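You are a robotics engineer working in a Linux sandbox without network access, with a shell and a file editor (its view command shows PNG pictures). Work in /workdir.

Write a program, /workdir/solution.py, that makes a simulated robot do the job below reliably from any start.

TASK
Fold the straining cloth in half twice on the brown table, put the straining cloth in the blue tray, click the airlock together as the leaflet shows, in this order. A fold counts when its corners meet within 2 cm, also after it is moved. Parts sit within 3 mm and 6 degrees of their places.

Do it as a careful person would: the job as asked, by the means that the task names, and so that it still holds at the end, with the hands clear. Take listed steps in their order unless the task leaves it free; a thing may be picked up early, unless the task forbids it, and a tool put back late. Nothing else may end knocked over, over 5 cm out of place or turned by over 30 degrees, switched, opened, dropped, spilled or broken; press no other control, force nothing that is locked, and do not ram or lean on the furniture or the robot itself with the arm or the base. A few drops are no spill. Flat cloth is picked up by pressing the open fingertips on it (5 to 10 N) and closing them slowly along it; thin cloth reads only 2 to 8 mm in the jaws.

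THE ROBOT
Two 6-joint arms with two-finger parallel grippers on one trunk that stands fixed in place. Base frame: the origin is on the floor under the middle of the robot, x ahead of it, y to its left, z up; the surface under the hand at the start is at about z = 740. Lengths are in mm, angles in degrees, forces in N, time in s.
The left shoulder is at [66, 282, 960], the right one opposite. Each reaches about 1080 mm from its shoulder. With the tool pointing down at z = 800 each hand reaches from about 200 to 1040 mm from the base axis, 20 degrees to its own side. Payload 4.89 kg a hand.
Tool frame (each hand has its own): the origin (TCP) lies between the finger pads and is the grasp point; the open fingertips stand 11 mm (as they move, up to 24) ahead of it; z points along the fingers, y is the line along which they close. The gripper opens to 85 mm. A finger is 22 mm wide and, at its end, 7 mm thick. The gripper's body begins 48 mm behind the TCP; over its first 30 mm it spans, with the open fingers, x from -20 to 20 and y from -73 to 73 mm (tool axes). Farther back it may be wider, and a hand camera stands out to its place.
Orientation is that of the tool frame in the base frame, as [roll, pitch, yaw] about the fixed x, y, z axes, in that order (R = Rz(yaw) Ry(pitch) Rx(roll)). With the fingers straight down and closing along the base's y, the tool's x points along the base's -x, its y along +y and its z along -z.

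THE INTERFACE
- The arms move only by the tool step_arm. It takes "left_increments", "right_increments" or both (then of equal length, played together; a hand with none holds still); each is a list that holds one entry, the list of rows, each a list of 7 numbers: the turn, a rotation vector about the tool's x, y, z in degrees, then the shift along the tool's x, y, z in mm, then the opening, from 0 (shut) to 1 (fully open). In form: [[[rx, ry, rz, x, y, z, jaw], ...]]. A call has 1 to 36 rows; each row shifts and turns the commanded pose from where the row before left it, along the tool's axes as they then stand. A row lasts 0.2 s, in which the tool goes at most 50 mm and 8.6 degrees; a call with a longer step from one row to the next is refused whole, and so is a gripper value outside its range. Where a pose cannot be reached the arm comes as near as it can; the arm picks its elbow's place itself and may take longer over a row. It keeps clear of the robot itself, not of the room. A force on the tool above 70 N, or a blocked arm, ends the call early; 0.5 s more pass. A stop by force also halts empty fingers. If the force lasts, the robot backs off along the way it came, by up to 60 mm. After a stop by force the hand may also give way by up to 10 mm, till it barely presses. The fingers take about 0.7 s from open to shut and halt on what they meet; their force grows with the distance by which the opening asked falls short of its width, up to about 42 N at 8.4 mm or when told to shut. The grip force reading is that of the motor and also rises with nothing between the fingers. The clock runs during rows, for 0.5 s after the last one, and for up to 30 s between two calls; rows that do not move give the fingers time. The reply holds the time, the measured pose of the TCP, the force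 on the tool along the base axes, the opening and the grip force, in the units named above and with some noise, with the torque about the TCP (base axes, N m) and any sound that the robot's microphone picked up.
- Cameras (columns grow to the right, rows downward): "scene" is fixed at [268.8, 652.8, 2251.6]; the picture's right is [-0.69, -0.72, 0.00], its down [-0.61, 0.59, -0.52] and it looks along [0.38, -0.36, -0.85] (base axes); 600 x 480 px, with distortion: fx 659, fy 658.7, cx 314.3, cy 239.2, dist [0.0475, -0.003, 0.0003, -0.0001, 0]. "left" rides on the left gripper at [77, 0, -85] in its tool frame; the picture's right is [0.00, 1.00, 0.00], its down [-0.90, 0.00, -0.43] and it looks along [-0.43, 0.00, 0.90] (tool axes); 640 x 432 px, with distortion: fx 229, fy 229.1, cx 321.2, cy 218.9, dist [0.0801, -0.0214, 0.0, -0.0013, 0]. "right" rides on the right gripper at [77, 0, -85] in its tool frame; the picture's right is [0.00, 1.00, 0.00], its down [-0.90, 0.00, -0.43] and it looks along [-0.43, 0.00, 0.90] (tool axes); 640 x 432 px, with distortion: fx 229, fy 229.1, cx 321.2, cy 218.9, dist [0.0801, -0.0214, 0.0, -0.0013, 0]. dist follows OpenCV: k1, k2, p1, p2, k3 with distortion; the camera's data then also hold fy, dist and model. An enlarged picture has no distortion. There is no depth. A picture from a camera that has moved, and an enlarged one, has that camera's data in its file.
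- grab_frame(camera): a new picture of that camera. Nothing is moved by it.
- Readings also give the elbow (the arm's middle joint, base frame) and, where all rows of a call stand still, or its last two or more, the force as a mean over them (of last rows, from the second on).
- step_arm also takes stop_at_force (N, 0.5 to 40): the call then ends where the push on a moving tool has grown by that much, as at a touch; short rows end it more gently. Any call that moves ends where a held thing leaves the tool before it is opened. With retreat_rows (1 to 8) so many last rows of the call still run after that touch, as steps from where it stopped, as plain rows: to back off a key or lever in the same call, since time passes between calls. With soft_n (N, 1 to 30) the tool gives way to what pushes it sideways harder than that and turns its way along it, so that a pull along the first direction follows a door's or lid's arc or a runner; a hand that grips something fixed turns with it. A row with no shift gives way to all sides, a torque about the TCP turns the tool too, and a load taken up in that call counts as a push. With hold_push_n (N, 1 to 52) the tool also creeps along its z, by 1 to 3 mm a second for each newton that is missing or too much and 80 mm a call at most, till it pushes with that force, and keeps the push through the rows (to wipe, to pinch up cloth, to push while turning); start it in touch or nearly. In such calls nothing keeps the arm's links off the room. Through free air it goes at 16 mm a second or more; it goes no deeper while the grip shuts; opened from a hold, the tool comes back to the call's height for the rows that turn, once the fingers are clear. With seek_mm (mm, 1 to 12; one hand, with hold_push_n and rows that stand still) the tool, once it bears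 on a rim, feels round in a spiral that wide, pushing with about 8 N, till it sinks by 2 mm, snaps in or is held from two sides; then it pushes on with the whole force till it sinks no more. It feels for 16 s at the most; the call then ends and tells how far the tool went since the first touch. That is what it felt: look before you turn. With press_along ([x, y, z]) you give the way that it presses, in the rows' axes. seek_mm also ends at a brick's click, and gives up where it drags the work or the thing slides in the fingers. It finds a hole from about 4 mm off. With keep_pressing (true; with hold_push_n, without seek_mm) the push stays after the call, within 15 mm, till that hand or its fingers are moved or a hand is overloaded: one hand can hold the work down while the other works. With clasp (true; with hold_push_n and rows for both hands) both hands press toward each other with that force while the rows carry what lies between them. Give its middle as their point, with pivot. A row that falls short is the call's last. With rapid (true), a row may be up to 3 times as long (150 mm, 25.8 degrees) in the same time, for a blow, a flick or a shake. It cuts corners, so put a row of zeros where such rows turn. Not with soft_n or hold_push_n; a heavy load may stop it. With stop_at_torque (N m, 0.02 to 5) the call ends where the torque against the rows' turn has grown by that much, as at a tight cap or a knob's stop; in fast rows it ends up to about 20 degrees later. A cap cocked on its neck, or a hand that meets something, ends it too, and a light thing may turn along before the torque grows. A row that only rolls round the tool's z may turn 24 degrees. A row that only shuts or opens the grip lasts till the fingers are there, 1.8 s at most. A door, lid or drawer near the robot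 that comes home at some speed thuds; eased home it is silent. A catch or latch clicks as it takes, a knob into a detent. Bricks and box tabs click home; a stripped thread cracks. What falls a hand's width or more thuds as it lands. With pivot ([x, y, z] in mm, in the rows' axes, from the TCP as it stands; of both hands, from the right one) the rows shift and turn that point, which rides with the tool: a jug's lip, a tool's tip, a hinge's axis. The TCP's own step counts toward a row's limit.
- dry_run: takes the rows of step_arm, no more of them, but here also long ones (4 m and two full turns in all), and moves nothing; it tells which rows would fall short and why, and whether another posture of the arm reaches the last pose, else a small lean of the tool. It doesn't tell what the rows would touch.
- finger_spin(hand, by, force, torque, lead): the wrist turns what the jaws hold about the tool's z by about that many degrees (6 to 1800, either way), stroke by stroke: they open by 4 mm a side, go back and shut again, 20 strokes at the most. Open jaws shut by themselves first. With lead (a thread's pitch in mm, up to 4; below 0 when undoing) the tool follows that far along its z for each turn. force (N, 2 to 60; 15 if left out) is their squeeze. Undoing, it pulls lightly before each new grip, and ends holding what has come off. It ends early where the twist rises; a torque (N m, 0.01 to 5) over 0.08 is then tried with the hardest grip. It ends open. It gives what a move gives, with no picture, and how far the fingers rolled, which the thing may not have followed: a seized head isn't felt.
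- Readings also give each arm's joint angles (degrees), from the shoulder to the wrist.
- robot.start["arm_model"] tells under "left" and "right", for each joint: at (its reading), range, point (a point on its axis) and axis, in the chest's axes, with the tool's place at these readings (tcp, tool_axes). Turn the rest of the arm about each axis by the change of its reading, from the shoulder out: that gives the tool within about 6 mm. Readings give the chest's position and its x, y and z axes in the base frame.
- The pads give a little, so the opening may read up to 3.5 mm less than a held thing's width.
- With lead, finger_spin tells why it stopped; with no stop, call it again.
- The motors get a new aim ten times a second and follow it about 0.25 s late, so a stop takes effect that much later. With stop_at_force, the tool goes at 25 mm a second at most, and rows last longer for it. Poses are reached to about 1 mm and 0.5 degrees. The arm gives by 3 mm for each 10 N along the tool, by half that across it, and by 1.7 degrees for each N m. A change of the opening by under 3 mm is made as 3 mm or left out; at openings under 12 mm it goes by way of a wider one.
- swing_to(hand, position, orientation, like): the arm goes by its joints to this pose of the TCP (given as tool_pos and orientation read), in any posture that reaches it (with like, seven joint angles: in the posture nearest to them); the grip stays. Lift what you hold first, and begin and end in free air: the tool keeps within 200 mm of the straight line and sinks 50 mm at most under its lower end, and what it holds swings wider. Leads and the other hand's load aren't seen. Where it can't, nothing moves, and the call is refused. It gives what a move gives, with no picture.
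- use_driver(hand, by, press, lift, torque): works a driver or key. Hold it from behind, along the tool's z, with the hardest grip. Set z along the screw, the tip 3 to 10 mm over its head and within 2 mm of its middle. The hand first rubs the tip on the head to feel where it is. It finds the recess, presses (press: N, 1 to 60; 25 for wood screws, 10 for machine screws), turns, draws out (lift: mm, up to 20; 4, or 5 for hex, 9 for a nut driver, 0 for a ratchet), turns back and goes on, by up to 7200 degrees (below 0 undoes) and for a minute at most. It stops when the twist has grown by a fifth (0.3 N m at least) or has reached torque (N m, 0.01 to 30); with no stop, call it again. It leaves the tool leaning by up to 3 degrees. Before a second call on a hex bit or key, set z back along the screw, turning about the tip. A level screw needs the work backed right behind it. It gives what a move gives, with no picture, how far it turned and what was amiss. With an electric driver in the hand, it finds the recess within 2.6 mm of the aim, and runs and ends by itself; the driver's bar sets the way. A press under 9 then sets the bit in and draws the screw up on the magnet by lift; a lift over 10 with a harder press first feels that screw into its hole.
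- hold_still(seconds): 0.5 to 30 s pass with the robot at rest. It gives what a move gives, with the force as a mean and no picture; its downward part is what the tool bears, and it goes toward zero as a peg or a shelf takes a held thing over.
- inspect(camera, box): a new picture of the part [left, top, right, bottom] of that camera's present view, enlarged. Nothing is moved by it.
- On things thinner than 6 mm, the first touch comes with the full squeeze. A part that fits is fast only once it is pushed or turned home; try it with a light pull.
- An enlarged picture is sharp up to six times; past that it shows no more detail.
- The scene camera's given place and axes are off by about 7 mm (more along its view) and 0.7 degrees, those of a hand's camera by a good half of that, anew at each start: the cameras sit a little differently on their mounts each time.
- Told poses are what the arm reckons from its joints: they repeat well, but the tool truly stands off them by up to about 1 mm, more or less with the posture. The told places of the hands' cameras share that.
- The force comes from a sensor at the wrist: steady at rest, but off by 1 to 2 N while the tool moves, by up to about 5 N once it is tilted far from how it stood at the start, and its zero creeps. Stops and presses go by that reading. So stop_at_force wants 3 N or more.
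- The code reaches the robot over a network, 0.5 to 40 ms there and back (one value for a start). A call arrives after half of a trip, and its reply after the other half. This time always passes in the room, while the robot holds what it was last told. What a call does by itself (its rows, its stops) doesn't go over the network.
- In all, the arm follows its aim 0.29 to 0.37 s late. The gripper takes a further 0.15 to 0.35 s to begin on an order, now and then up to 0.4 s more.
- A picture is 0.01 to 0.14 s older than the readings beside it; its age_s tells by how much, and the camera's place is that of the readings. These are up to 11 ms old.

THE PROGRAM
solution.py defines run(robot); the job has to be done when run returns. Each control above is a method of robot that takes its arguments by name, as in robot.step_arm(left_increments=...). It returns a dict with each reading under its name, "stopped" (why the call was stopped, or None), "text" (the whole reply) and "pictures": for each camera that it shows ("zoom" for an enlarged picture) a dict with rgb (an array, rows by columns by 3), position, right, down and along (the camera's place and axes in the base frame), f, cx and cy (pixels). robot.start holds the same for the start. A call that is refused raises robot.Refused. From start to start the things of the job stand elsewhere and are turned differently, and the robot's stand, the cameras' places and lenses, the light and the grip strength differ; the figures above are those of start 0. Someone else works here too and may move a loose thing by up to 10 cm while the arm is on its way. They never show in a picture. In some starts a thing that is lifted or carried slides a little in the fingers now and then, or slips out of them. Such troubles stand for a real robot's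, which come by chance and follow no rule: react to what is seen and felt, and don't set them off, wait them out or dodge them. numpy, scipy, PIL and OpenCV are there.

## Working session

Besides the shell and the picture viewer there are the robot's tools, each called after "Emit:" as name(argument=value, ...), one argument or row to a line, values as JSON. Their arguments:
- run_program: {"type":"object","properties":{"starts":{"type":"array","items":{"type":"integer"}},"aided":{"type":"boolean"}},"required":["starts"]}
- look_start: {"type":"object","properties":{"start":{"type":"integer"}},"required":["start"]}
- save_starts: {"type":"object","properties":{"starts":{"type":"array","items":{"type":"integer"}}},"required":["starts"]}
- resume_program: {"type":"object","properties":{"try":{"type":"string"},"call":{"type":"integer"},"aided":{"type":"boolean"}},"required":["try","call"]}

Start 0 reads:
time_s: 0.0
left_tool_pos: [563.2, 306.4, 1135.6]
left_orientation: [-180.0, 0.0, 180.0]
left_contact_force: [0.0, 0.0, 0.0]
left_torque: [0.0, 0.0, 0.0]
left_width: 85.1
left_gripper_force: 0.3
left_joint angles: [-2.3, 0.8, 0.0, 90.3, 91.1, 90.0, -2.3]
left_elbow: [65.9, 413.1, 1385.0]
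right_tool_pos: [619.3, -280.4, 1081.4]
right_orientation: [-180.0, 0.0, 180.0]
right_contact_force: [0.0, 0.0, 0.0]
right_torque: [0.0, 0.0, 0.0]
right_width: 85.1
right_gripper_force: 0.1
right_joint angles: [0.6, 9.8, 0.0, 88.3, 98.1, 90.0, 0.6]
right_elbow: [131.8, -411.9, 1379.2]
chest position: [0.1, 0.0, 960.0]
chest axes: [[1.0, 0.0, 0.0], [0.0, 1.0, 0.0], [0.0, 0.0, 1.0]]
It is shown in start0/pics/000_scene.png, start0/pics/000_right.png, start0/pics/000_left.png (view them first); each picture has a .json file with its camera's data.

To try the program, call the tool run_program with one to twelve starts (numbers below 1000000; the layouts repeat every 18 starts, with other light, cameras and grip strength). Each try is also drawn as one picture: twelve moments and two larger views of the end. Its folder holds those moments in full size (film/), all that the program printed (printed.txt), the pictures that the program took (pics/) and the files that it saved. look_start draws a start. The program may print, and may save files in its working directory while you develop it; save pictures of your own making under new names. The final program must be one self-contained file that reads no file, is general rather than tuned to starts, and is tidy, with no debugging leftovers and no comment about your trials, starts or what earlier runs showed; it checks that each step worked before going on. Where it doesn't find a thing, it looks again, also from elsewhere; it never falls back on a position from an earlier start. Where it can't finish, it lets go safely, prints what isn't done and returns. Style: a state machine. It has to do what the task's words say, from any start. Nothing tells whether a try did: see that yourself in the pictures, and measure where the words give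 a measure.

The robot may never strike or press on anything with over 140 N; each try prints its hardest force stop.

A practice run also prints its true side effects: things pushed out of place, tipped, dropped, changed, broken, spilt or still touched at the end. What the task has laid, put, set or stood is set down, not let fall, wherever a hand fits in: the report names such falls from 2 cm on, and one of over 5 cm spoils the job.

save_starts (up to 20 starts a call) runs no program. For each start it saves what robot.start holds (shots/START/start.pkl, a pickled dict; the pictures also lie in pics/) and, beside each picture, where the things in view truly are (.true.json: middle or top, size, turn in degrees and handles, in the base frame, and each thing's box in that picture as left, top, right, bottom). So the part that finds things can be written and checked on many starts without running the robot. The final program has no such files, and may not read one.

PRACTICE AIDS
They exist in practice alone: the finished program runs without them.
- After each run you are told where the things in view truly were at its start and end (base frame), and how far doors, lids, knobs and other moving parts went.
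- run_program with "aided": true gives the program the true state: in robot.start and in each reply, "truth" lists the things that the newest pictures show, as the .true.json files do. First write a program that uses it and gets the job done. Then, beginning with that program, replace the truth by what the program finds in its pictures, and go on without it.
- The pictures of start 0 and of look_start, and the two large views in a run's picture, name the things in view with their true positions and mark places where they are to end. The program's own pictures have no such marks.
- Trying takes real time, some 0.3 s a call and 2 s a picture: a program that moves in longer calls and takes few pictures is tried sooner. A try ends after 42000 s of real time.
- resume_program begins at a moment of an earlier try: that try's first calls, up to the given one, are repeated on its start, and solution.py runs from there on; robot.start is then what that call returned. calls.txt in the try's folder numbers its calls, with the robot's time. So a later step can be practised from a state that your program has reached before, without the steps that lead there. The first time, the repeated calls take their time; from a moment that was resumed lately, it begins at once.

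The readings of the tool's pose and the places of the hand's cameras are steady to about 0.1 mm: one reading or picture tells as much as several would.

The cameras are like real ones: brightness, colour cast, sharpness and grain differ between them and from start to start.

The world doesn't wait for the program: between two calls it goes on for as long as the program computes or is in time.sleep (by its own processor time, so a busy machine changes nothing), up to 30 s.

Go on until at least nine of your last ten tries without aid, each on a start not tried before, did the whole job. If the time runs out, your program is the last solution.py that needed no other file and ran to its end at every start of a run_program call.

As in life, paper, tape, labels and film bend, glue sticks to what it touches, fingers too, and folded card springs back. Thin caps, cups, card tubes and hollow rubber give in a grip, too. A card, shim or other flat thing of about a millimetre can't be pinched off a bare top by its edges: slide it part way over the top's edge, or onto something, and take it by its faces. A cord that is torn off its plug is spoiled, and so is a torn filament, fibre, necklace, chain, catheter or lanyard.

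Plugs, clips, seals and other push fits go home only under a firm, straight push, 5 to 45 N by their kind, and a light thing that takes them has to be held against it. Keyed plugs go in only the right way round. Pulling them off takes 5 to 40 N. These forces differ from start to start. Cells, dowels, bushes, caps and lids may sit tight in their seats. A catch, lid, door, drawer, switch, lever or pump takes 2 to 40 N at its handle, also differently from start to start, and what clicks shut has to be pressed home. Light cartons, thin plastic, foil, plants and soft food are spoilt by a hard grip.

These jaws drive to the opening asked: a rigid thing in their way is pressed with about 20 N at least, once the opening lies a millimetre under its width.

```bash
cd /workdir; ls -laR . | head -60; cat start0/pics/*.json; nproc; free -g; python3 -c "import numpy, scipy, cv2, PIL; print(numpy.__version__, scipy.__version__, cv2.__version__, PIL.__version__)"; python3 --version; pip list 2>/dev/null
```

```text
.:
total 16
drwxr-xr-x  4 agent agent 4096 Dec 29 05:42 .
drwxr-xr-x 22 root  root  4096 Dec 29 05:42 ..
drwxr-xr-x  2 agent agent 4096 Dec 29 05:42 pics
drwxr-xr-x  3 agent agent 4096 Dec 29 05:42 start0

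./pics:
total 8
drwxr-xr-x 2 agent agent 4096 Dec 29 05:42 .
drwxr-xr-x 4 agent agent 4096 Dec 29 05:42 ..

./start0:
total 12
drwxr-xr-x 3 agent agent 4096 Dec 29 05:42 .
drwxr-xr-x 4 agent agent 4096 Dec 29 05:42 ..
drwxr-xr-x 2 agent agent 4096 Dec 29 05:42 pics

./start0/pics:
total 1224
drwxr-xr-x 2 agent agent   4096 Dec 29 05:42 .
drwxr-xr-x 3 agent agent   4096 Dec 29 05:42 ..
-rw-r--r-- 1 agent agent    266 Jan  1  1970 000_left.json
-rw-r--r-- 1 agent agent 455118 Jan  1  1970 000_left.png
-rw-r--r-- 1 agent agent    271 Jan  1  1970 000_right.json
-rw-r--r-- 1 agent agent 350490 Jan  1  1970 000_right.png
-rw-r--r-- 1 agent agent    275 Jan  1  1970 000_scene.json
-rw-r--r-- 1 agent agent 418456 Jan  1  1970 000_scene.png
{"position": [486.6, 305.6, 1219.7], "right": [-0.0009, 1.0, -0.0004], "down": [0.9025, 0.001, 0.4306], "along": [0.4306, -0.0, -0.9025], "f": 229.0, "cx": 321.2, "cy": 218.9, "fy": 229.1, "dist": [0.0801, -0.0214, 0.0, -0.0013, 0], "model": "radial", "age_s": 0.05}{"position": [541.9, -280.4, 1167.0], "right": [-0.0011, 1.0, -0.0002], "down": [0.9023, 0.0011, 0.4312], "along": [0.4312, 0.0002, -0.9023], "f": 229.0, "cx": 321.2, "cy": 218.9, "fy": 229.1, "dist": [0.0801, -0.0214, 0.0, -0.0013, 0], "model": "radial", "age_s": 0.045}{"position": [268.8, 652.8, 2251.6], "right": [-0.6949, -0.7191, 0.0], "down": [-0.6134, 0.5928, -0.5218], "along": [0.3752, -0.3626, -0.8531], "f": 659.0, "cx": 314.3, "cy": 239.2, "fy": 658.7, "dist": [0.0475, -0.003, 0.0003, -0.0001, 0], "model": "radial", "age_s": 0.082}2
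               total        used        free      shared  buff/cache   available
Mem:               3           0           3           0           0           3
Swap:              0           0           0
2.3.5 1.16.1 4.12.0 12.3.0
Python 3.13.15
```

View /workdir/start0/pics/000_scene.png

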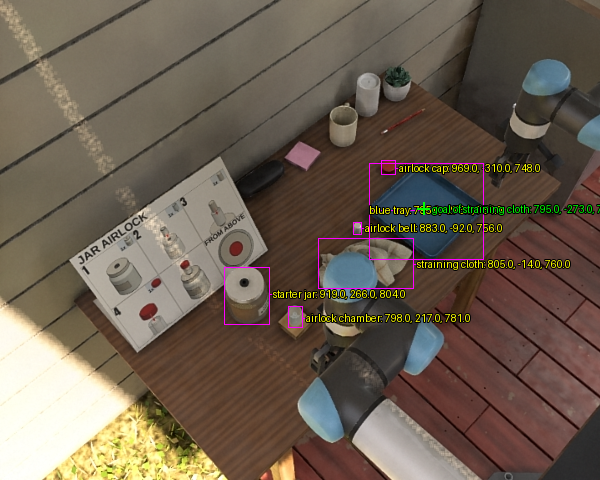

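View /workdir/start0/pics/000_right.png

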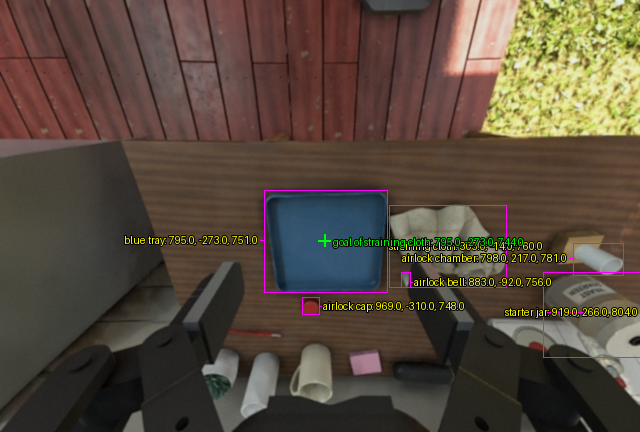

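View /workdir/start0/pics/000_left.png

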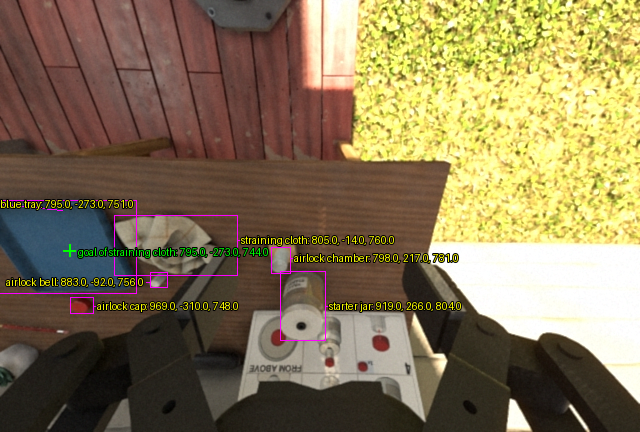

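Emit:
save_starts(
  starts=[0,1,2,3,4,5,6,7,8,9,10,11,12,13,14,15,16,17],
)

```text
shots/0: start.pkl, pics/000_scene.true.json, pics/000_right.true.json, pics/000_left.true.json
shots/1: start.pkl, pics/000_scene.true.json, pics/000_right.true.json, pics/000_left.true.json
shots/2: start.pkl, pics/000_scene.true.json, pics/000_right.true.json, pics/000_left.true.json
shots/3: start.pkl, pics/000_scene.true.json, pics/000_right.true.json, pics/000_left.true.json
shots/4: start.pkl, pics/000_scene.true.json, pics/000_right.true.json, pics/000_left.true.json
shots/5: start.pkl, pics/000_scene.true.json, pics/000_right.true.json, pics/000_left.true.json
shots/6: start.pkl, pics/000_scene.true.json, pics/000_right.true.json, pics/000_left.true.json
shots/7: start.pkl, pics/000_scene.true.json, pics/000_right.true.json, pics/000_left.true.json
shots/8: start.pkl, pics/000_scene.true.json, pics/000_right.true.json, pics/000_left.true.json
shots/9: start.pkl, pics/000_scene.true.json, pics/000_right.true.json, pics/000_left.true.json
shots/10: start.pkl, pics/000_scene.true.json, pics/000_right.true.json, pics/000_left.true.json
shots/11: start.pkl, pics/000_scene.true.json, pics/000_right.true.json, pics/000_left.true.json
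shots/12: start.pkl, pics/000_scene.true.json, pics/000_right.true.json, pics/000_left.true.json
shots/13: start.pkl, pics/000_scene.true.json, pics/000_right.true.json, pics/000_left.true.json
shots/14: start.pkl, pics/000_scene.true.json, pics/000_right.true.json, pics/000_left.true.json
shots/15: start.pkl, pics/000_scene.true.json, pics/000_right.true.json, pics/000_left.true.json
shots/16: start.pkl, pics/000_scene.true.json, pics/000_right.true.json, pics/000_left.true.json
shots/17: start.pkl, pics/000_scene.true.json, pics/000_right.true.json, pics/000_left.true.json
```

```bash
cd /workdir; ls shots/0 shots/0/pics; cat shots/0/pics/000_scene.true.json; echo; python3 -c "
import pickle
d=pickle.load(open('shots/0/start.pkl','rb'))
for k,v in d.items():
    if k=='pictures':
        for c,p in v.items():
            print(c,{a:(b if a!='rgb' else b.shape) for a,b in p.items()})
    else: print(k,':',v)
"
```

```text
shots/0:
pics
start.pkl

shots/0/pics:
000_left.json
000_left.png
000_left.true.json
000_right.json
000_right.png
000_right.true.json
000_scene.json
000_scene.png
000_scene.true.json
{"time_s": 0.0, "things": [{"name": "straining cloth", "centre": [805.0, -14.0, 760.0], "corners": [[828.0, 99.0, 741.0], [703.0, -26.0, 767.0], [734.0, -150.0, 745.0], [895.0, 36.0, 754.0]], "top_z": 806.0, "own_corners": [[813.0, 72.0, 741.0], [895.0, 36.0, 754.0], [722.0, -89.0, 741.0], [772.0, 51.0, 749.0]], "lies_open": 0.26, "box": [318, 238, 413, 288]}, {"name": "brown table", "top": [918.0, -25.0, 740.0], "size": [1180.0, 630.0], "yaw": -90.0}, {"name": "tray", "top": [795.0, -273.0, 744.0], "size": [224.0, 224.0], "yaw": -88.0}, {"name": "starter jar", "centre": [919.0, 266.0, 804.0], "size": [104.0, 104.0, 128.0], "yaw": -61.0, "tilt": 0, "foot_top_z": [740.0,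 868.0], "box": [224, 267, 269, 324]}, {"name": "airlock bell", "centre": [883.0, -92.0, 756.0], "size": [20.0, 20.0, 32.0], "yaw": -7.0, "tilt": 0, "foot_top_z": [740.0, 772.0], "box": [353, 222, 361, 234]}, {"name": "airlock chamber", "centre": [798.0, 217.0, 781.0], "size": [33.0, 33.0, 69.0], "yaw": 5.0, "tilt": 0, "foot_top_z": [747.0, 816.0], "box": [288, 306, 302, 327]}, {"name": "airlock cap", "centre": [969.0, -310.0, 748.0], "size": [39.0, 39.0, 16.0], "yaw": 26.0, "tilt": 0, "foot_top_z": [740.0, 756.0], "box": [381, 160, 395, 174]}, {"name": "blue tray", "centre": [795.0, -273.0, 751.0], "size": [230.0, 230.0, 22.0], "yaw": -88.0, "tilt": 0, "foot_top_z": [740.0, 762.0], "box": [369, 163, 483, 259]}]}
stopped : None
text : time_s: 0.0
left_tool_pos: [563.2, 306.4, 1135.6]
left_orientation: [-180.0, 0.0, 180.0]
left_contact_force: [0.0, 0.0, 0.0]
left_torque: [0.0, 0.0, 0.0]
left_width: 85.1
left_gripper_force: 0.3
left_joint angles: [-2.3, 0.8, 0.0, 90.3, 91.1, 90.0, -2.3]
left_elbow: [65.9, 413.1, 1385.0]
right_tool_pos: [619.3, -280.4, 1081.4]
right_orientation: [-180.0, 0.0, 180.0]
right_contact_force: [0.0, 0.0, 0.0]
right_torque: [0.0, 0.0, 0.0]
right_width: 85.1
right_gripper_force: 0.1
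right_joint angles: [0.6, 9.8, 0.0, 88.3, 98.1, 90.0, 0.6]
right_elbow: [131.8, -411.9, 1379.2]
chest position: [0.1, 0.0, 960.0]
chest axes: [[1.0, 0.0, 0.0], [0.0, 1.0, 0.0], [0.0, 0.0, 1.0]]
time_s : 0.0
left_tool_pos : [563.2, 306.4, 1135.6]
left_orientation : [-180.0, 0.0, 180.0]
left_contact_force : [0.0, 0.0, 0.0]
left_torque : [0.0, 0.0, 0.0]
left_width : 85.1
left_gripper_force : 0.3
left_joint angles : [-2.3, 0.8, 0.0, 90.3, 91.1, 90.0, -2.3]
left_elbow : [65.9, 413.1, 1385.0]
right_tool_pos : [619.3, -280.4, 1081.4]
right_orientation : [-180.0, 0.0, 180.0]
right_contact_force : [0.0, 0.0, 0.0]
right_torque : [0.0, 0.0, 0.0]
right_width : 85.1
right_gripper_force : 0.1
right_joint angles : [0.6, 9.8, 0.0, 88.3, 98.1, 90.0, 0.6]
right_elbow : [131.8, -411.9, 1379.2]
chest position : [0.1, 0.0, 960.0]
chest axes : [[1.0, 0.0, 0.0], [0.0, 1.0, 0.0], [0.0, 0.0, 1.0]]
scene {'position': array([ 268.8,  652.8, 2251.6]), 'right': array([-0.6949, -0.7191,  0.    ]), 'down': array([-0.6134,  0.5928, -0.5218]), 'along': array([ 0.3752, -0.3626, -0.8531]), 'f': 659.0, 'cx': 314.3, 'cy': 239.2, 'fy': 658.7, 'dist': array([ 0.0475, -0.003 ,  0.0003, -0.0001,  0.    ]), 'model': 'radial', 'age_s': 0.082, 'rgb': (480, 600, 3)}
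right {'position': array([ 541.9, -280.4, 1167. ]), 'right': array([-1.1e-03,  1.0e+00, -2.0e-04]), 'down': array([0.9023, 0.0011, 0.4312]), 'along': array([ 4.312e-01,  2.000e-04, -9.023e-01]), 'f': 229.0, 'cx': 321.2, 'cy': 218.9, 'fy': 229.1, 'dist': array([ 0.0801, -0.0214,  0.    , -0.0013,  0.    ]), 'model': 'radial', 'age_s': 0.045, 'rgb': (432, 640, 3)}
left {'position': array([ 486.6,  305.6, 1219.7]), 'right': array([-9.e-04,  1.e+00, -4.e-04]), 'down': array([0.9025, 0.001 , 0.4306]), 'along': array([ 0.4306, -0.    , -0.9025]), 'f': 229.0, 'cx': 321.2, 'cy': 218.9, 'fy': 229.1, 'dist': array([ 0.0801, -0.0214,  0.    , -0.0013,  0.    ]), 'model': 'radial', 'age_s': 0.05, 'rgb': (432, 640, 3)}
arm_model : {'left': {'at': [-2.34, 0.82, 0.0, 90.26, 91.07, 90.0, -2.34], 'range': [[-170.0, 170.0], [-95.0, 112.0], [0.0, 0.0], [2.0, 164.0], [-66.0, 273.0], [-170.0, 170.0], [-175.0, 175.0]], 'point': [[60.0, 420.0, 0.0], [65.6, 282.1, 0.0], [65.6, 282.1, 0.0], [66.4, 413.3, 425.0], [458.0, 429.3, 417.6], [463.2, 302.4, 417.6], [563.1, 306.4, 317.5]], 'axis': [[0.0, 0.0, -1.0], [-0.0408, 0.9992, 0.0], [0.0, 0.0, 0.0], [-0.0408, 0.9992, 0.0], [0.0408, -0.9992, 0.0], [0.9992, 0.0408, -0.0001], [0.0001, 0.0, 1.0]], 'slides': [False, False, False, False, False, False, False], 'tcp': [563.1, 306.4, 175.5], 'tool_axes': [[-1.0, 0.0001, 0.0001], [0.0001, 1.0, 0.0], [-0.0001, 0.0, -1.0]]}, 'right': {'at': [0.56, 9.81, 0.0, 88.29, 98.13, 89.99, 0.57], 'range': [[-170.0, 170.0], [-95.0, 112.0], [0.0, 0.0], [2.0, 164.0], [-66.0, 273.0], [-170.0, 170.0], [-175.0, 175.0]], 'point': [[60.0, -420.0, 0.0], [58.7, -282.0, 0.0], [58.7, -282.0, 0.0], [132.4, -412.3, 418.8], [520.4, -408.5, 363.5], [519.2, -281.5, 363.5], [619.2, -280.5, 263.6]], 'axis': [[0.0, 0.0, 1.0], [-0.0098, 1.0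, 0.0], [0.0, 0.0, 0.0], [-0.0098, 1.0, 0.0], [0.0098, -1.0, 0.0], [-1.0, -0.0098, -0.0004], [0.0004, 0.0002, -1.0]], 'slides': [False, False, False, False, False, False, False], 'tcp': [619.3, -280.5, 121.5], 'tool_axes': [[-1.0, 0.0001, -0.0004], [0.0001, 1.0, 0.0002], [0.0004, 0.0002, -1.0]]}}
```

```bash
cd /workdir; mkdir -p dev; python3 -c "
import json,glob,cv2,numpy as np
for s in range(18):
    t={}
    for c in ['scene','left','right']:
        for th in json.load(open(f'shots/{s}/pics/000_{c}.true.json'))['things']:
            t[th['name']]=th
    print('---',s)
    for n,th in t.items():
        th={k:v for k,v in th.items() if k not in('name','box')}
        print('  ',n,th)
for k in range(3):
    ims=[cv2.imread(f'shots/{s}/pics/000_scene.png') for s in range(6*k,6*k+6)]
    cv2.imwrite(f'dev/sc{k}.png',np.vstack([np.hstack(ims[:3]),np.hstack(ims[3:])]))
" | sed 's/\.0//g'
```

```text
--- 0
   straining cloth {'centre': [805, -14, 760], 'corners': [[828, 99, 741], [703, -26, 767], [734, -150, 745], [895, 36, 754]], 'top_z': 806, 'own_corners': [[813, 72, 741], [895, 36, 754], [722, -89, 741], [772, 51, 749]], 'lies_open': 0.26}
   brown table {'top': [918, -25, 740], 'size': [1180, 630], 'yaw': -90}
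   tray {'top': [795, -273, 744], 'size': [224, 224], 'yaw': -88}
   starter jar {'centre': [919, 266, 804], 'size': [104, 104, 128], 'yaw': -61, 'tilt': 0, 'foot_top_z': [740, 868]}
   airlock bell {'centre': [883, -92, 756], 'size': [20, 20, 32], 'yaw': -7, 'tilt': 0, 'foot_top_z': [740, 772]}
   airlock chamber {'centre': [798, 217, 781], 'size': [33, 33, 69], 'yaw': 5, 'tilt': 0, 'foot_top_z': [747, 816]}
   airlock cap {'centre': [969, -310, 748], 'size': [39, 39, 16], 'yaw': 26, 'tilt': 0, 'foot_top_z': [740, 756]}
   blue tray {'centre': [795, -273, 751], 'size': [230, 230, 22], 'yaw': -88, 'tilt': 0, 'foot_top_z': [740, 762]}
--- 1
   straining cloth {'centre': [805, -14, 760], 'corners': [[828, 99, 741], [703, -26, 767], [734, -150, 745], [895, 36, 754]], 'top_z': 806, 'own_corners': [[813, 72, 741], [895, 36, 754], [722, -89, 741], [772, 51, 749]], 'lies_open': 0.26}
   brown table {'top': [918, -25, 740], 'size': [1180, 630], 'yaw': -90}
   tray {'top': [732, -316, 744], 'size': [224, 224], 'yaw': -87}
   starter jar {'centre': [867, 297, 804], 'size': [104, 104, 128], 'yaw': -54, 'tilt': 0, 'foot_top_z': [740, 868]}
   airlock bell {'centre': [882, -201, 756], 'size': [20, 20, 32], 'yaw': -2, 'tilt': 0, 'foot_top_z': [740, 772]}
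   airlock chamber {'centre': [809, 147, 781], 'size': [33, 33, 69], 'yaw': 20, 'tilt': 0, 'foot_top_z': [747, 816]}
   airlock cap {'centre': [969, -294, 748], 'size': [39, 39, 16], 'yaw': -33, 'tilt': 0, 'foot_top_z': [740, 756]}
--- 2
   straining cloth {'centre': [805, -14, 760], 'corners': [[828, 99, 741], [703, -26, 767], [734, -150, 745], [895, 36, 754]], 'top_z': 806, 'own_corners': [[813, 72, 741], [895, 36, 754], [722, -89, 741], [772, 51, 749]], 'lies_open': 0.26}
   brown table {'top': [918, -25, 740], 'size': [1180, 630], 'yaw': -90}
   tray {'top': [769, -320, 744], 'size': [224, 224], 'yaw': -83}
   starter jar {'centre': [935, 277, 804], 'size': [104, 104, 128], 'yaw': -71, 'tilt': 0, 'foot_top_z': [740, 868]}
   airlock bell {'centre': [957, -250, 756], 'size': [20, 20, 32], 'yaw': 38, 'tilt': 0, 'foot_top_z': [740, 772]}
   airlock chamber {'centre': [742, 295, 781], 'size': [33, 33, 69], 'yaw': -11, 'tilt': 0, 'foot_top_z': [747, 816]}
   airlock cap {'centre': [984, -310, 748], 'size': [39, 39, 16], 'yaw': -1, 'tilt': 0, 'foot_top_z': [740, 756]}
   drying block {'centre': [742, 295, 752], 'size': [60, 60, 24], 'yaw': -101, 'tilt': 0, 'foot_top_z': [740, 764]}
   blue tray {'centre': [769, -320, 751], 'size': [230, 230, 22], 'yaw': -83, 'tilt': 0, 'foot_top_z': [740, 762]}
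--- 3
   straining cloth {'centre': [805, -14, 760], 'corners': [[828, 99, 741], [703, -26, 767], [734, -150, 745], [895, 36, 754]], 'top_z': 806, 'own_corners': [[813, 72, 741], [895, 36, 754], [722, -89, 741], [772, 51, 749]], 'lies_open': 0.26}
   tray {'top': [736, -326, 744], 'size': [224, 224], 'yaw': -95}
   starter jar {'centre': [934, 195, 804], 'size': [104, 104, 128], 'yaw': -89, 'tilt': 0, 'foot_top_z': [740, 868]}
   airlock bell {'centre': [1020, -190, 756], 'size': [20, 20, 32], 'yaw': -14, 'tilt': 0, 'foot_top_z': [740, 772]}
   airlock chamber {'centre': [663, 226, 781], 'size': [33, 33, 69], 'yaw': 34, 'tilt': 0, 'foot_top_z': [747, 816]}
   airlock cap {'centre': [933, -301, 748], 'size': [39, 39, 16], 'yaw': 9, 'tilt': 0, 'foot_top_z': [740, 756]}
   drying block {'centre': [663, 226, 752], 'size': [60, 60, 24], 'yaw': -56, 'tilt': 0, 'foot_top_z': [740, 764]}
   blue tray {'centre': [736, -326, 751], 'size': [230, 230, 22], 'yaw': -95, 'tilt': 0, 'foot_top_z': [740, 762]}
--- 4
   straining cloth {'centre': [805, -14, 760], 'corners': [[828, 99, 741], [703, -26, 767], [734, -150, 745], [895, 36, 754]], 'top_z': 806, 'own_corners': [[813, 72, 741], [895, 36, 754], [722, -89, 741], [772, 51, 749]], 'lies_open': 0.26}
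   brown table {'top': [918, -25, 740], 'size': [1180, 630], 'yaw': -90}
   tray {'top': [791, -305, 744], 'size': [224, 224], 'yaw': -90}
   starter jar {'centre': [933, 280, 804], 'size': [104, 104, 128], 'yaw': -114, 'tilt': 0, 'foot_top_z': [740, 868]}
   airlock bell {'centre': [1075, -145, 756], 'size': [20, 20, 32], 'yaw': -6, 'tilt': 0, 'foot_top_z': [740, 772]}
   airlock chamber {'centre': [729, 138, 781], 'size': [33, 33, 69], 'yaw': 11, 'tilt': 0, 'foot_top_z': [747, 816]}
   airlock cap {'centre': [975, -296, 748], 'size': [39, 39, 16], 'yaw': 13, 'tilt': 0, 'foot_top_z': [740, 756]}
   drying block {'centre': [729, 138, 752], 'size': [60, 60, 24], 'yaw': -79, 'tilt': 0, 'foot_top_z': [740, 764]}
   blue tray {'centre': [791, -305, 751], 'size': [230, 230, 22], 'yaw': -90, 'tilt': 0, 'foot_top_z': [740, 762]}
--- 5
   straining cloth {'centre': [805, -14, 760], 'corners': [[828, 99, 741], [703, -26, 767], [734, -150, 745], [895, 36, 754]], 'top_z': 806, 'own_corners': [[813, 72, 741], [895, 36, 754], [722, -89, 741], [772, 51, 749]], 'lies_open': 0.26}
   brown table {'top': [918, -25, 740], 'size': [1180, 630], 'yaw': -90}
   tray {'top': [759, -331, 744], 'size': [224, 224], 'yaw': -70}
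   starter jar {'centre': [856, 265, 804], 'size': [104, 104, 128], 'yaw': -120, 'tilt': 0, 'foot_top_z': [740, 868]}
   airlock bell {'centre': [921, -99, 756], 'size': [20, 20, 32], 'yaw': -39, 'tilt': 0, 'foot_top_z': [740, 772]}
   airlock chamber {'centre': [713, 221, 781], 'size': [33, 33, 69], 'yaw': -25, 'tilt': 0, 'foot_top_z': [747, 816]}
   airlock cap {'centre': [963, -319, 748], 'size': [39, 39, 16], 'yaw': -17, 'tilt': 0, 'foot_top_z': [740, 756]}
   blue tray {'centre': [759, -331, 751], 'size': [230, 230, 22], 'yaw': -70, 'tilt': 0, 'foot_top_z': [740, 762]}
   drying block {'centre': [713, 221, 752], 'size': [60, 60, 24], 'yaw': -115, 'tilt': 0, 'foot_top_z': [740, 764]}
--- 6
   straining cloth {'centre': [805, -14, 760], 'corners': [[828, 99, 741], [703, -26, 767], [734, -150, 745], [895, 36, 754]], 'top_z': 806, 'own_corners': [[813, 72, 741], [895, 36, 754], [722, -89, 741], [772, 51, 749]], 'lies_open': 0.26}
   brown table {'top': [918, -25, 740], 'size': [1180, 630], 'yaw': -90}
   tray {'top': [787, -336, 744], 'size': [224, 224], 'yaw': -88}
   starter jar {'centre': [872, 275, 804], 'size': [104, 104, 128], 'yaw': -109, 'tilt': 0, 'foot_top_z': [740, 868]}
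   airlock bell {'centre': [1065, -206, 756], 'size': [20, 20, 32], 'yaw': -4, 'tilt': 0, 'foot_top_z': [740, 772]}
   airlock chamber {'centre': [741, 232, 781], 'size': [33, 33, 69], 'yaw': -19, 'tilt': 0, 'foot_top_z': [747, 816]}
   airlock cap {'centre': [949, -271, 748], 'size': [39, 39, 16], 'yaw': -33, 'tilt': 0, 'foot_top_z': [740, 756]}
   blue tray {'centre': [787, -336, 751], 'size': [230, 230, 22], 'yaw': -88, 'tilt': 0, 'foot_top_z': [740, 762]}
   drying block {'centre': [741, 232, 752], 'size': [60, 60, 24], 'yaw': -109, 'tilt': 0, 'foot_top_z': [740, 764]}
--- 7
   straining cloth {'centre': [805, -14, 760], 'corners': [[828, 99, 741], [703, -26, 767], [734, -150, 745], [895, 36, 754]], 'top_z': 806, 'own_corners': [[813, 72, 741], [895, 36, 754], [722, -89, 741], [772, 51, 749]], 'lies_open': 0.26}
   tray {'top': [791, -272, 744], 'size': [224, 224], 'yaw': -88}
   starter jar {'centre': [855, 267, 804], 'size': [104, 104, 128], 'yaw': -119, 'tilt': 0, 'foot_top_z': [740, 868]}
   airlock bell {'centre': [942, -174, 756], 'size': [20, 20, 32], 'yaw': -34, 'tilt': 0, 'foot_top_z': [740, 772]}
   airlock chamber {'centre': [704, 136, 781], 'size': [33, 33, 69], 'yaw': -25, 'tilt': 0, 'foot_top_z': [747, 816]}
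   airlock cap {'centre': [1015, -297, 748], 'size': [39, 39, 16], 'yaw': 11, 'tilt': 0, 'foot_top_z': [740, 756]}
   drying block {'centre': [704, 136, 752], 'size': [60, 60, 24], 'yaw': -115, 'tilt': 0, 'foot_top_z': [740, 764]}
--- 8
   straining cloth {'centre': [805, -14, 760], 'corners': [[828, 99, 741], [703, -26, 767], [734, -150, 745], [895, 36, 754]], 'top_z': 806, 'own_corners': [[813, 72, 741], [895, 36, 754], [722, -89, 741], [772, 51, 749]], 'lies_open': 0.26}
   brown table {'top': [918, -25, 740], 'size': [1180, 630], 'yaw': -90}
   tray {'top': [784, -301, 744], 'size': [224, 224], 'yaw': -80}
   starter jar {'centre': [892, 163, 804], 'size': [104, 104, 128], 'yaw': -87, 'tilt': 0, 'foot_top_z': [740, 868]}
   airlock bell {'centre': [882, -95, 756], 'size': [20, 20, 32], 'yaw': 16, 'tilt': 0, 'foot_top_z': [740, 772]}
   airlock chamber {'centre': [689, 148, 781], 'size': [33, 33, 69], 'yaw': -13, 'tilt': 0, 'foot_top_z': [747, 816]}
   airlock cap {'centre': [1002, -282, 748], 'size': [39, 39, 16], 'yaw': -22, 'tilt': 0, 'foot_top_z': [740, 756]}
   blue tray {'centre': [784, -301, 751], 'size': [230, 230, 22], 'yaw': -80, 'tilt': 0, 'foot_top_z': [740, 762]}
   drying block {'centre': [689, 148, 752], 'size': [60, 60, 24], 'yaw': -103, 'tilt': 0, 'foot_top_z': [740, 764]}
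--- 9
   straining cloth {'centre': [805, -14, 760], 'corners': [[828, 99, 741], [703, -26, 767], [734, -150, 745], [895, 36, 754]], 'top_z': 806, 'own_corners': [[813, 72, 741], [895, 36, 754], [722, -89, 741], [772, 51, 749]], 'lies_open': 0.26}
   brown table {'top': [918, -25, 740], 'size': [1180, 630], 'yaw': -90}
   tray {'top': [773, -298, 744], 'size': [224, 224], 'yaw': -88}
   starter jar {'centre': [731, 147, 804], 'size': [104, 104, 128], 'yaw': -88, 'tilt': 0, 'foot_top_z': [740, 868]}
   airlock bell {'centre': [1077, -153, 756], 'size': [20, 20, 32], 'yaw': -16, 'tilt': 0, 'foot_top_z': [740, 772]}
   airlock chamber {'centre': [759, 258, 781], 'size': [33, 33, 69], 'yaw': -32, 'tilt': 0, 'foot_top_z': [747, 816]}
   airlock cap {'centre': [954, -271, 748], 'size': [39, 39, 16], 'yaw': 17, 'tilt': 0, 'foot_top_z': [740, 756]}
   blue tray {'centre': [773, -298, 751], 'size': [230, 230, 22], 'yaw': -88, 'tilt': 0, 'foot_top_z': [740, 762]}
   drying block {'centre': [759, 258, 752], 'size': [60, 60, 24], 'yaw': -122, 'tilt': 0, 'foot_top_z': [740, 764]}
--- 10
   straining cloth {'centre': [805, -14, 760], 'corners': [[828, 99, 741], [703, -26, 767], [734, -150, 745], [895, 36, 754]], 'top_z': 806, 'own_corners': [[813, 72, 741], [895, 36, 754], [722, -89, 741], [772, 51, 749]], 'lies_open': 0.26}
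   brown table {'top': [918, -25, 740], 'size': [1180, 630], 'yaw': -90}
   tray {'top': [763, -295, 744], 'size': [224, 224], 'yaw': -85}
   starter jar {'centre': [947, 258, 804], 'size': [104, 104, 128], 'yaw': -92, 'tilt': 0, 'foot_top_z': [740, 868]}
   airlock bell {'centre': [917, -112, 756], 'size': [20, 20, 32], 'yaw': -14, 'tilt': 0, 'foot_top_z': [740, 772]}
   airlock chamber {'centre': [781, 160, 781], 'size': [33, 33, 69], 'yaw': -10, 'tilt': 0, 'foot_top_z': [747, 816]}
   airlock cap {'centre': [993, -290, 748], 'size': [39, 39, 16], 'yaw': 31, 'tilt': 0, 'foot_top_z': [740, 756]}
   drying block {'centre': [781, 160, 752], 'size': [60, 60, 24], 'yaw': -100, 'tilt': 0, 'foot_top_z': [740, 764]}
   blue tray {'centre': [763, -295, 751], 'size': [230, 230, 22], 'yaw': -85, 'tilt': 0, 'foot_top_z': [740, 762]}
--- 11
   straining cloth {'centre': [805, -14, 760], 'corners': [[828, 99, 741], [703, -26, 767], [734, -150, 745], [895, 36, 754]], 'top_z': 806, 'own_corners': [[813, 72, 741], [895, 36, 754], [722, -89, 741], [772, 51, 749]], 'lies_open': 0.26}
   brown table {'top': [918, -25, 740], 'size': [1180, 630], 'yaw': -90}
   tray {'top': [742, -301, 744], 'size': [224, 224], 'yaw': -90}
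   starter jar {'centre': [902, 295, 804], 'size': [104, 104, 128], 'yaw': -106, 'tilt': 0, 'foot_top_z': [740, 868]}
   airlock bell {'centre': [917, -167, 756], 'size': [20, 20, 32], 'yaw': -1, 'tilt': 0, 'foot_top_z': [740, 772]}
   airlock chamber {'centre': [730, 199, 781], 'size': [33, 33, 69], 'yaw': -35, 'tilt': 0, 'foot_top_z': [747, 816]}
   airlock cap {'centre': [1013, -307, 748], 'size': [39, 39, 16], 'yaw': 6, 'tilt': 0, 'foot_top_z': [740, 756]}
   drying block {'centre': [730, 199, 752], 'size': [60, 60, 24], 'yaw': -125, 'tilt': 0, 'foot_top_z': [740, 764]}
   blue tray {'centre': [742, -301, 751], 'size': [230, 230, 22], 'yaw': -90, 'tilt': 0, 'foot_top_z': [740, 762]}
--- 12
   straining cloth {'centre': [805, -14, 760], 'corners': [[828, 99, 741], [703, -26, 767], [734, -150, 745], [895, 36, 754]], 'top_z': 806, 'own_corners': [[813, 72, 741], [895, 36, 754], [722, -89, 741], [772, 51, 749]], 'lies_open': 0.26}
   brown table {'top': [918, -25, 740], 'size': [1180, 630], 'yaw': -90}
   tray {'top': [764, -309, 744], 'size': [224, 224], 'yaw': -82}
   starter jar {'centre': [868, 297, 804], 'size': [104, 104, 128], 'yaw': -76, 'tilt': 0, 'foot_top_z': [740, 868]}
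   airlock bell {'centre': [903, -92, 756], 'size': [20, 20, 32], 'yaw': 20, 'tilt': 0, 'foot_top_z': [740, 772]}
   airlock chamber {'centre': [732, 254, 781], 'size': [33, 33, 69], 'yaw': 9, 'tilt': 0, 'foot_top_z': [747, 816]}
   airlock cap {'centre': [958, -268, 748], 'size': [39, 39, 16], 'yaw': 12, 'tilt': 0, 'foot_top_z': [740, 756]}
   drying block {'centre': [732, 254, 752], 'size': [60, 60, 24], 'yaw': -81, 'tilt': 0, 'foot_top_z': [740, 764]}
   blue tray {'centre': [764, -309, 751], 'size': [230, 230, 22], 'yaw': -82, 'tilt': 0, 'foot_top_z': [740, 762]}
--- 13
   straining cloth {'centre': [805, -14, 760], 'corners': [[828, 99, 741], [703, -26, 767], [734, -150, 745], [895, 36, 754]], 'top_z': 806, 'own_corners': [[813, 72, 741], [895, 36, 754], [722, -89, 741], [772, 51, 749]], 'lies_open': 0.26}
   brown table {'top': [918, -25, 740], 'size': [1180, 630], 'yaw': -90}
   tray {'top': [780, -293, 744], 'size': [224, 224], 'yaw': -100}
   starter jar {'centre': [899, 303, 804], 'size': [104, 104, 128], 'yaw': -75, 'tilt': 0, 'foot_top_z': [740, 868]}
   airlock bell {'centre': [876, -87, 756], 'size': [20, 20, 32], 'yaw': 4, 'tilt': 0, 'foot_top_z': [740, 772]}
   airlock chamber {'centre': [671, 156, 781], 'size': [33, 33, 69], 'yaw': -34, 'tilt': 0, 'foot_top_z': [747, 816]}
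   airlock cap {'centre': [954, -296, 748], 'size': [39, 39, 16], 'yaw': -22, 'tilt': 0, 'foot_top_z': [740, 756]}
   drying block {'centre': [671, 156, 752], 'size': [60, 60, 24], 'yaw': -124, 'tilt': 0, 'foot_top_z': [740, 764]}
   blue tray {'centre': [780, -293, 751], 'size': [230, 230, 22], 'yaw': -100, 'tilt': 0, 'foot_top_z': [740, 762]}
--- 14
   straining cloth {'centre': [805, -14, 760], 'corners': [[828, 99, 741], [703, -26, 767], [734, -150, 745], [895, 36, 754]], 'top_z': 806, 'own_corners': [[813, 72, 741], [895, 36, 754], [722, -89, 741], [772, 51, 749]], 'lies_open': 0.26}
   brown table {'top': [918, -25, 740], 'size': [1180, 630], 'yaw': -90}
   tray {'top': [742, -318, 744], 'size': [224, 224], 'yaw': -93}
   starter jar {'centre': [903, 182, 804], 'size': [104, 104, 128], 'yaw': -76, 'tilt': 0, 'foot_top_z': [740, 868]}
   airlock bell {'centre': [883, -114, 756], 'size': [20, 20, 32], 'yaw': 34, 'tilt': 0, 'foot_top_z': [740, 772]}
   airlock chamber {'centre': [745, 277, 781], 'size': [33, 33, 69], 'yaw': 4, 'tilt': 0, 'foot_top_z': [747, 816]}
   airlock cap {'centre': [1069, -167, 748], 'size': [39, 39, 16], 'yaw': 8, 'tilt': 0, 'foot_top_z': [740, 756]}
   drying block {'centre': [745, 277, 752], 'size': [60, 60, 24], 'yaw': -86, 'tilt': 0, 'foot_top_z': [740, 764]}
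   blue tray {'centre': [742, -318, 751], 'size': [230, 230, 22], 'yaw': -93, 'tilt': 0, 'foot_top_z': [740, 762]}
--- 15
   straining cloth {'centre': [805, -14, 760], 'corners': [[828, 99, 741], [703, -26, 767], [734, -150, 745], [895, 36, 754]], 'top_z': 806, 'own_corners': [[813, 72, 741], [895, 36, 754], [722, -89, 741], [772, 51, 749]], 'lies_open': 0.26}
   brown table {'top': [918, -25, 740], 'size': [1180, 630], 'yaw': -90}
   tray {'top': [799, -272, 744], 'size': [224, 224], 'yaw': -90}
   starter jar {'centre': [900, 303, 804], 'size': [104, 104, 128], 'yaw': -82, 'tilt': 0, 'foot_top_z': [740, 868]}
   airlock bell {'centre': [987, -86, 756], 'size': [20, 20, 32], 'yaw': 35, 'tilt': 0, 'foot_top_z': [740, 772]}
   airlock chamber {'centre': [723, 222, 781], 'size': [33, 33, 69], 'yaw': -5, 'tilt': 0, 'foot_top_z': [747, 816]}
   airlock cap {'centre': [978, -311, 748], 'size': [39, 39, 16], 'yaw': -24, 'tilt': 0, 'foot_top_z': [740, 756]}
   blue tray {'centre': [799, -272, 751], 'size': [230, 230, 22], 'yaw': -90, 'tilt': 0, 'foot_top_z': [740, 762]}
   drying block {'centre': [723, 222, 752], 'size': [60, 60, 24], 'yaw': -95, 'tilt': 0, 'foot_top_z': [740, 764]}
--- 16
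   straining cloth {'centre': [805, -14, 760], 'corners': [[828, 99, 741], [703, -26, 767], [734, -150, 745], [895, 36, 754]], 'top_z': 806, 'own_corners': [[813, 72, 741], [895, 36, 754], [722, -89, 741], [772, 51, 749]], 'lies_open': 0.26}
   brown table {'top': [918, -25, 740], 'size': [1180, 630], 'yaw': -90}
   tray {'top': [744, -329, 744], 'size': [224, 224], 'yaw': -88}
   starter jar {'centre': [946, 267, 804], 'size': [104, 104, 128], 'yaw': -103, 'tilt': 0, 'foot_top_z': [740, 868]}
   airlock bell {'centre': [859, -102, 756], 'size': [20, 20, 32], 'yaw': -24, 'tilt': 0, 'foot_top_z': [740, 772]}
   airlock chamber {'centre': [694, 209, 781], 'size': [33, 33, 69], 'yaw': 34, 'tilt': 0, 'foot_top_z': [747, 816]}
   airlock cap {'centre': [958, -281, 748], 'size': [39, 39, 16], 'yaw': -11, 'tilt': 0, 'foot_top_z': [740, 756]}
   drying block {'centre': [694, 209, 752], 'size': [60, 60, 24], 'yaw': -56, 'tilt': 0, 'foot_top_z': [740, 764]}
   blue tray {'centre': [744, -329, 751], 'size': [230, 230, 22], 'yaw': -88, 'tilt': 0, 'foot_top_z': [740, 762]}
--- 17
   straining cloth {'centre': [805, -14, 760], 'corners': [[828, 99, 741], [703, -26, 767], [734, -150, 745], [895, 36, 754]], 'top_z': 806, 'own_corners': [[813, 72, 741], [895, 36, 754], [722, -89, 741], [772, 51, 749]], 'lies_open': 0.26}
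   brown table {'top': [918, -25, 740], 'size': [1180, 630], 'yaw': -90}
   tray {'top': [799, -301, 744], 'size': [224, 224], 'yaw': -91}
   starter jar {'centre': [882, 235, 804], 'size': [104, 104, 128], 'yaw': -110, 'tilt': 0, 'foot_top_z': [740, 868]}
   airlock bell {'centre': [999, -103, 756], 'size': [20, 20, 32], 'yaw': 25, 'tilt': 0, 'foot_top_z': [740, 772]}
   airlock chamber {'centre': [663, 174, 781], 'size': [33, 33, 69], 'yaw': -28, 'tilt': 0, 'foot_top_z': [747, 816]}
   airlock cap {'centre': [962, -300, 748], 'size': [39, 39, 16], 'yaw': -25, 'tilt': 0, 'foot_top_z': [740, 756]}
   drying block {'centre': [663, 174, 752], 'size': [60, 60, 24], 'yaw': -118, 'tilt': 0, 'foot_top_z': [740, 764]}
   blue tray {'centre': [799, -301, 751], 'size': [230, 230, 22], 'yaw': -91, 'tilt': 0, 'foot_top_z': [740, 762]}
```

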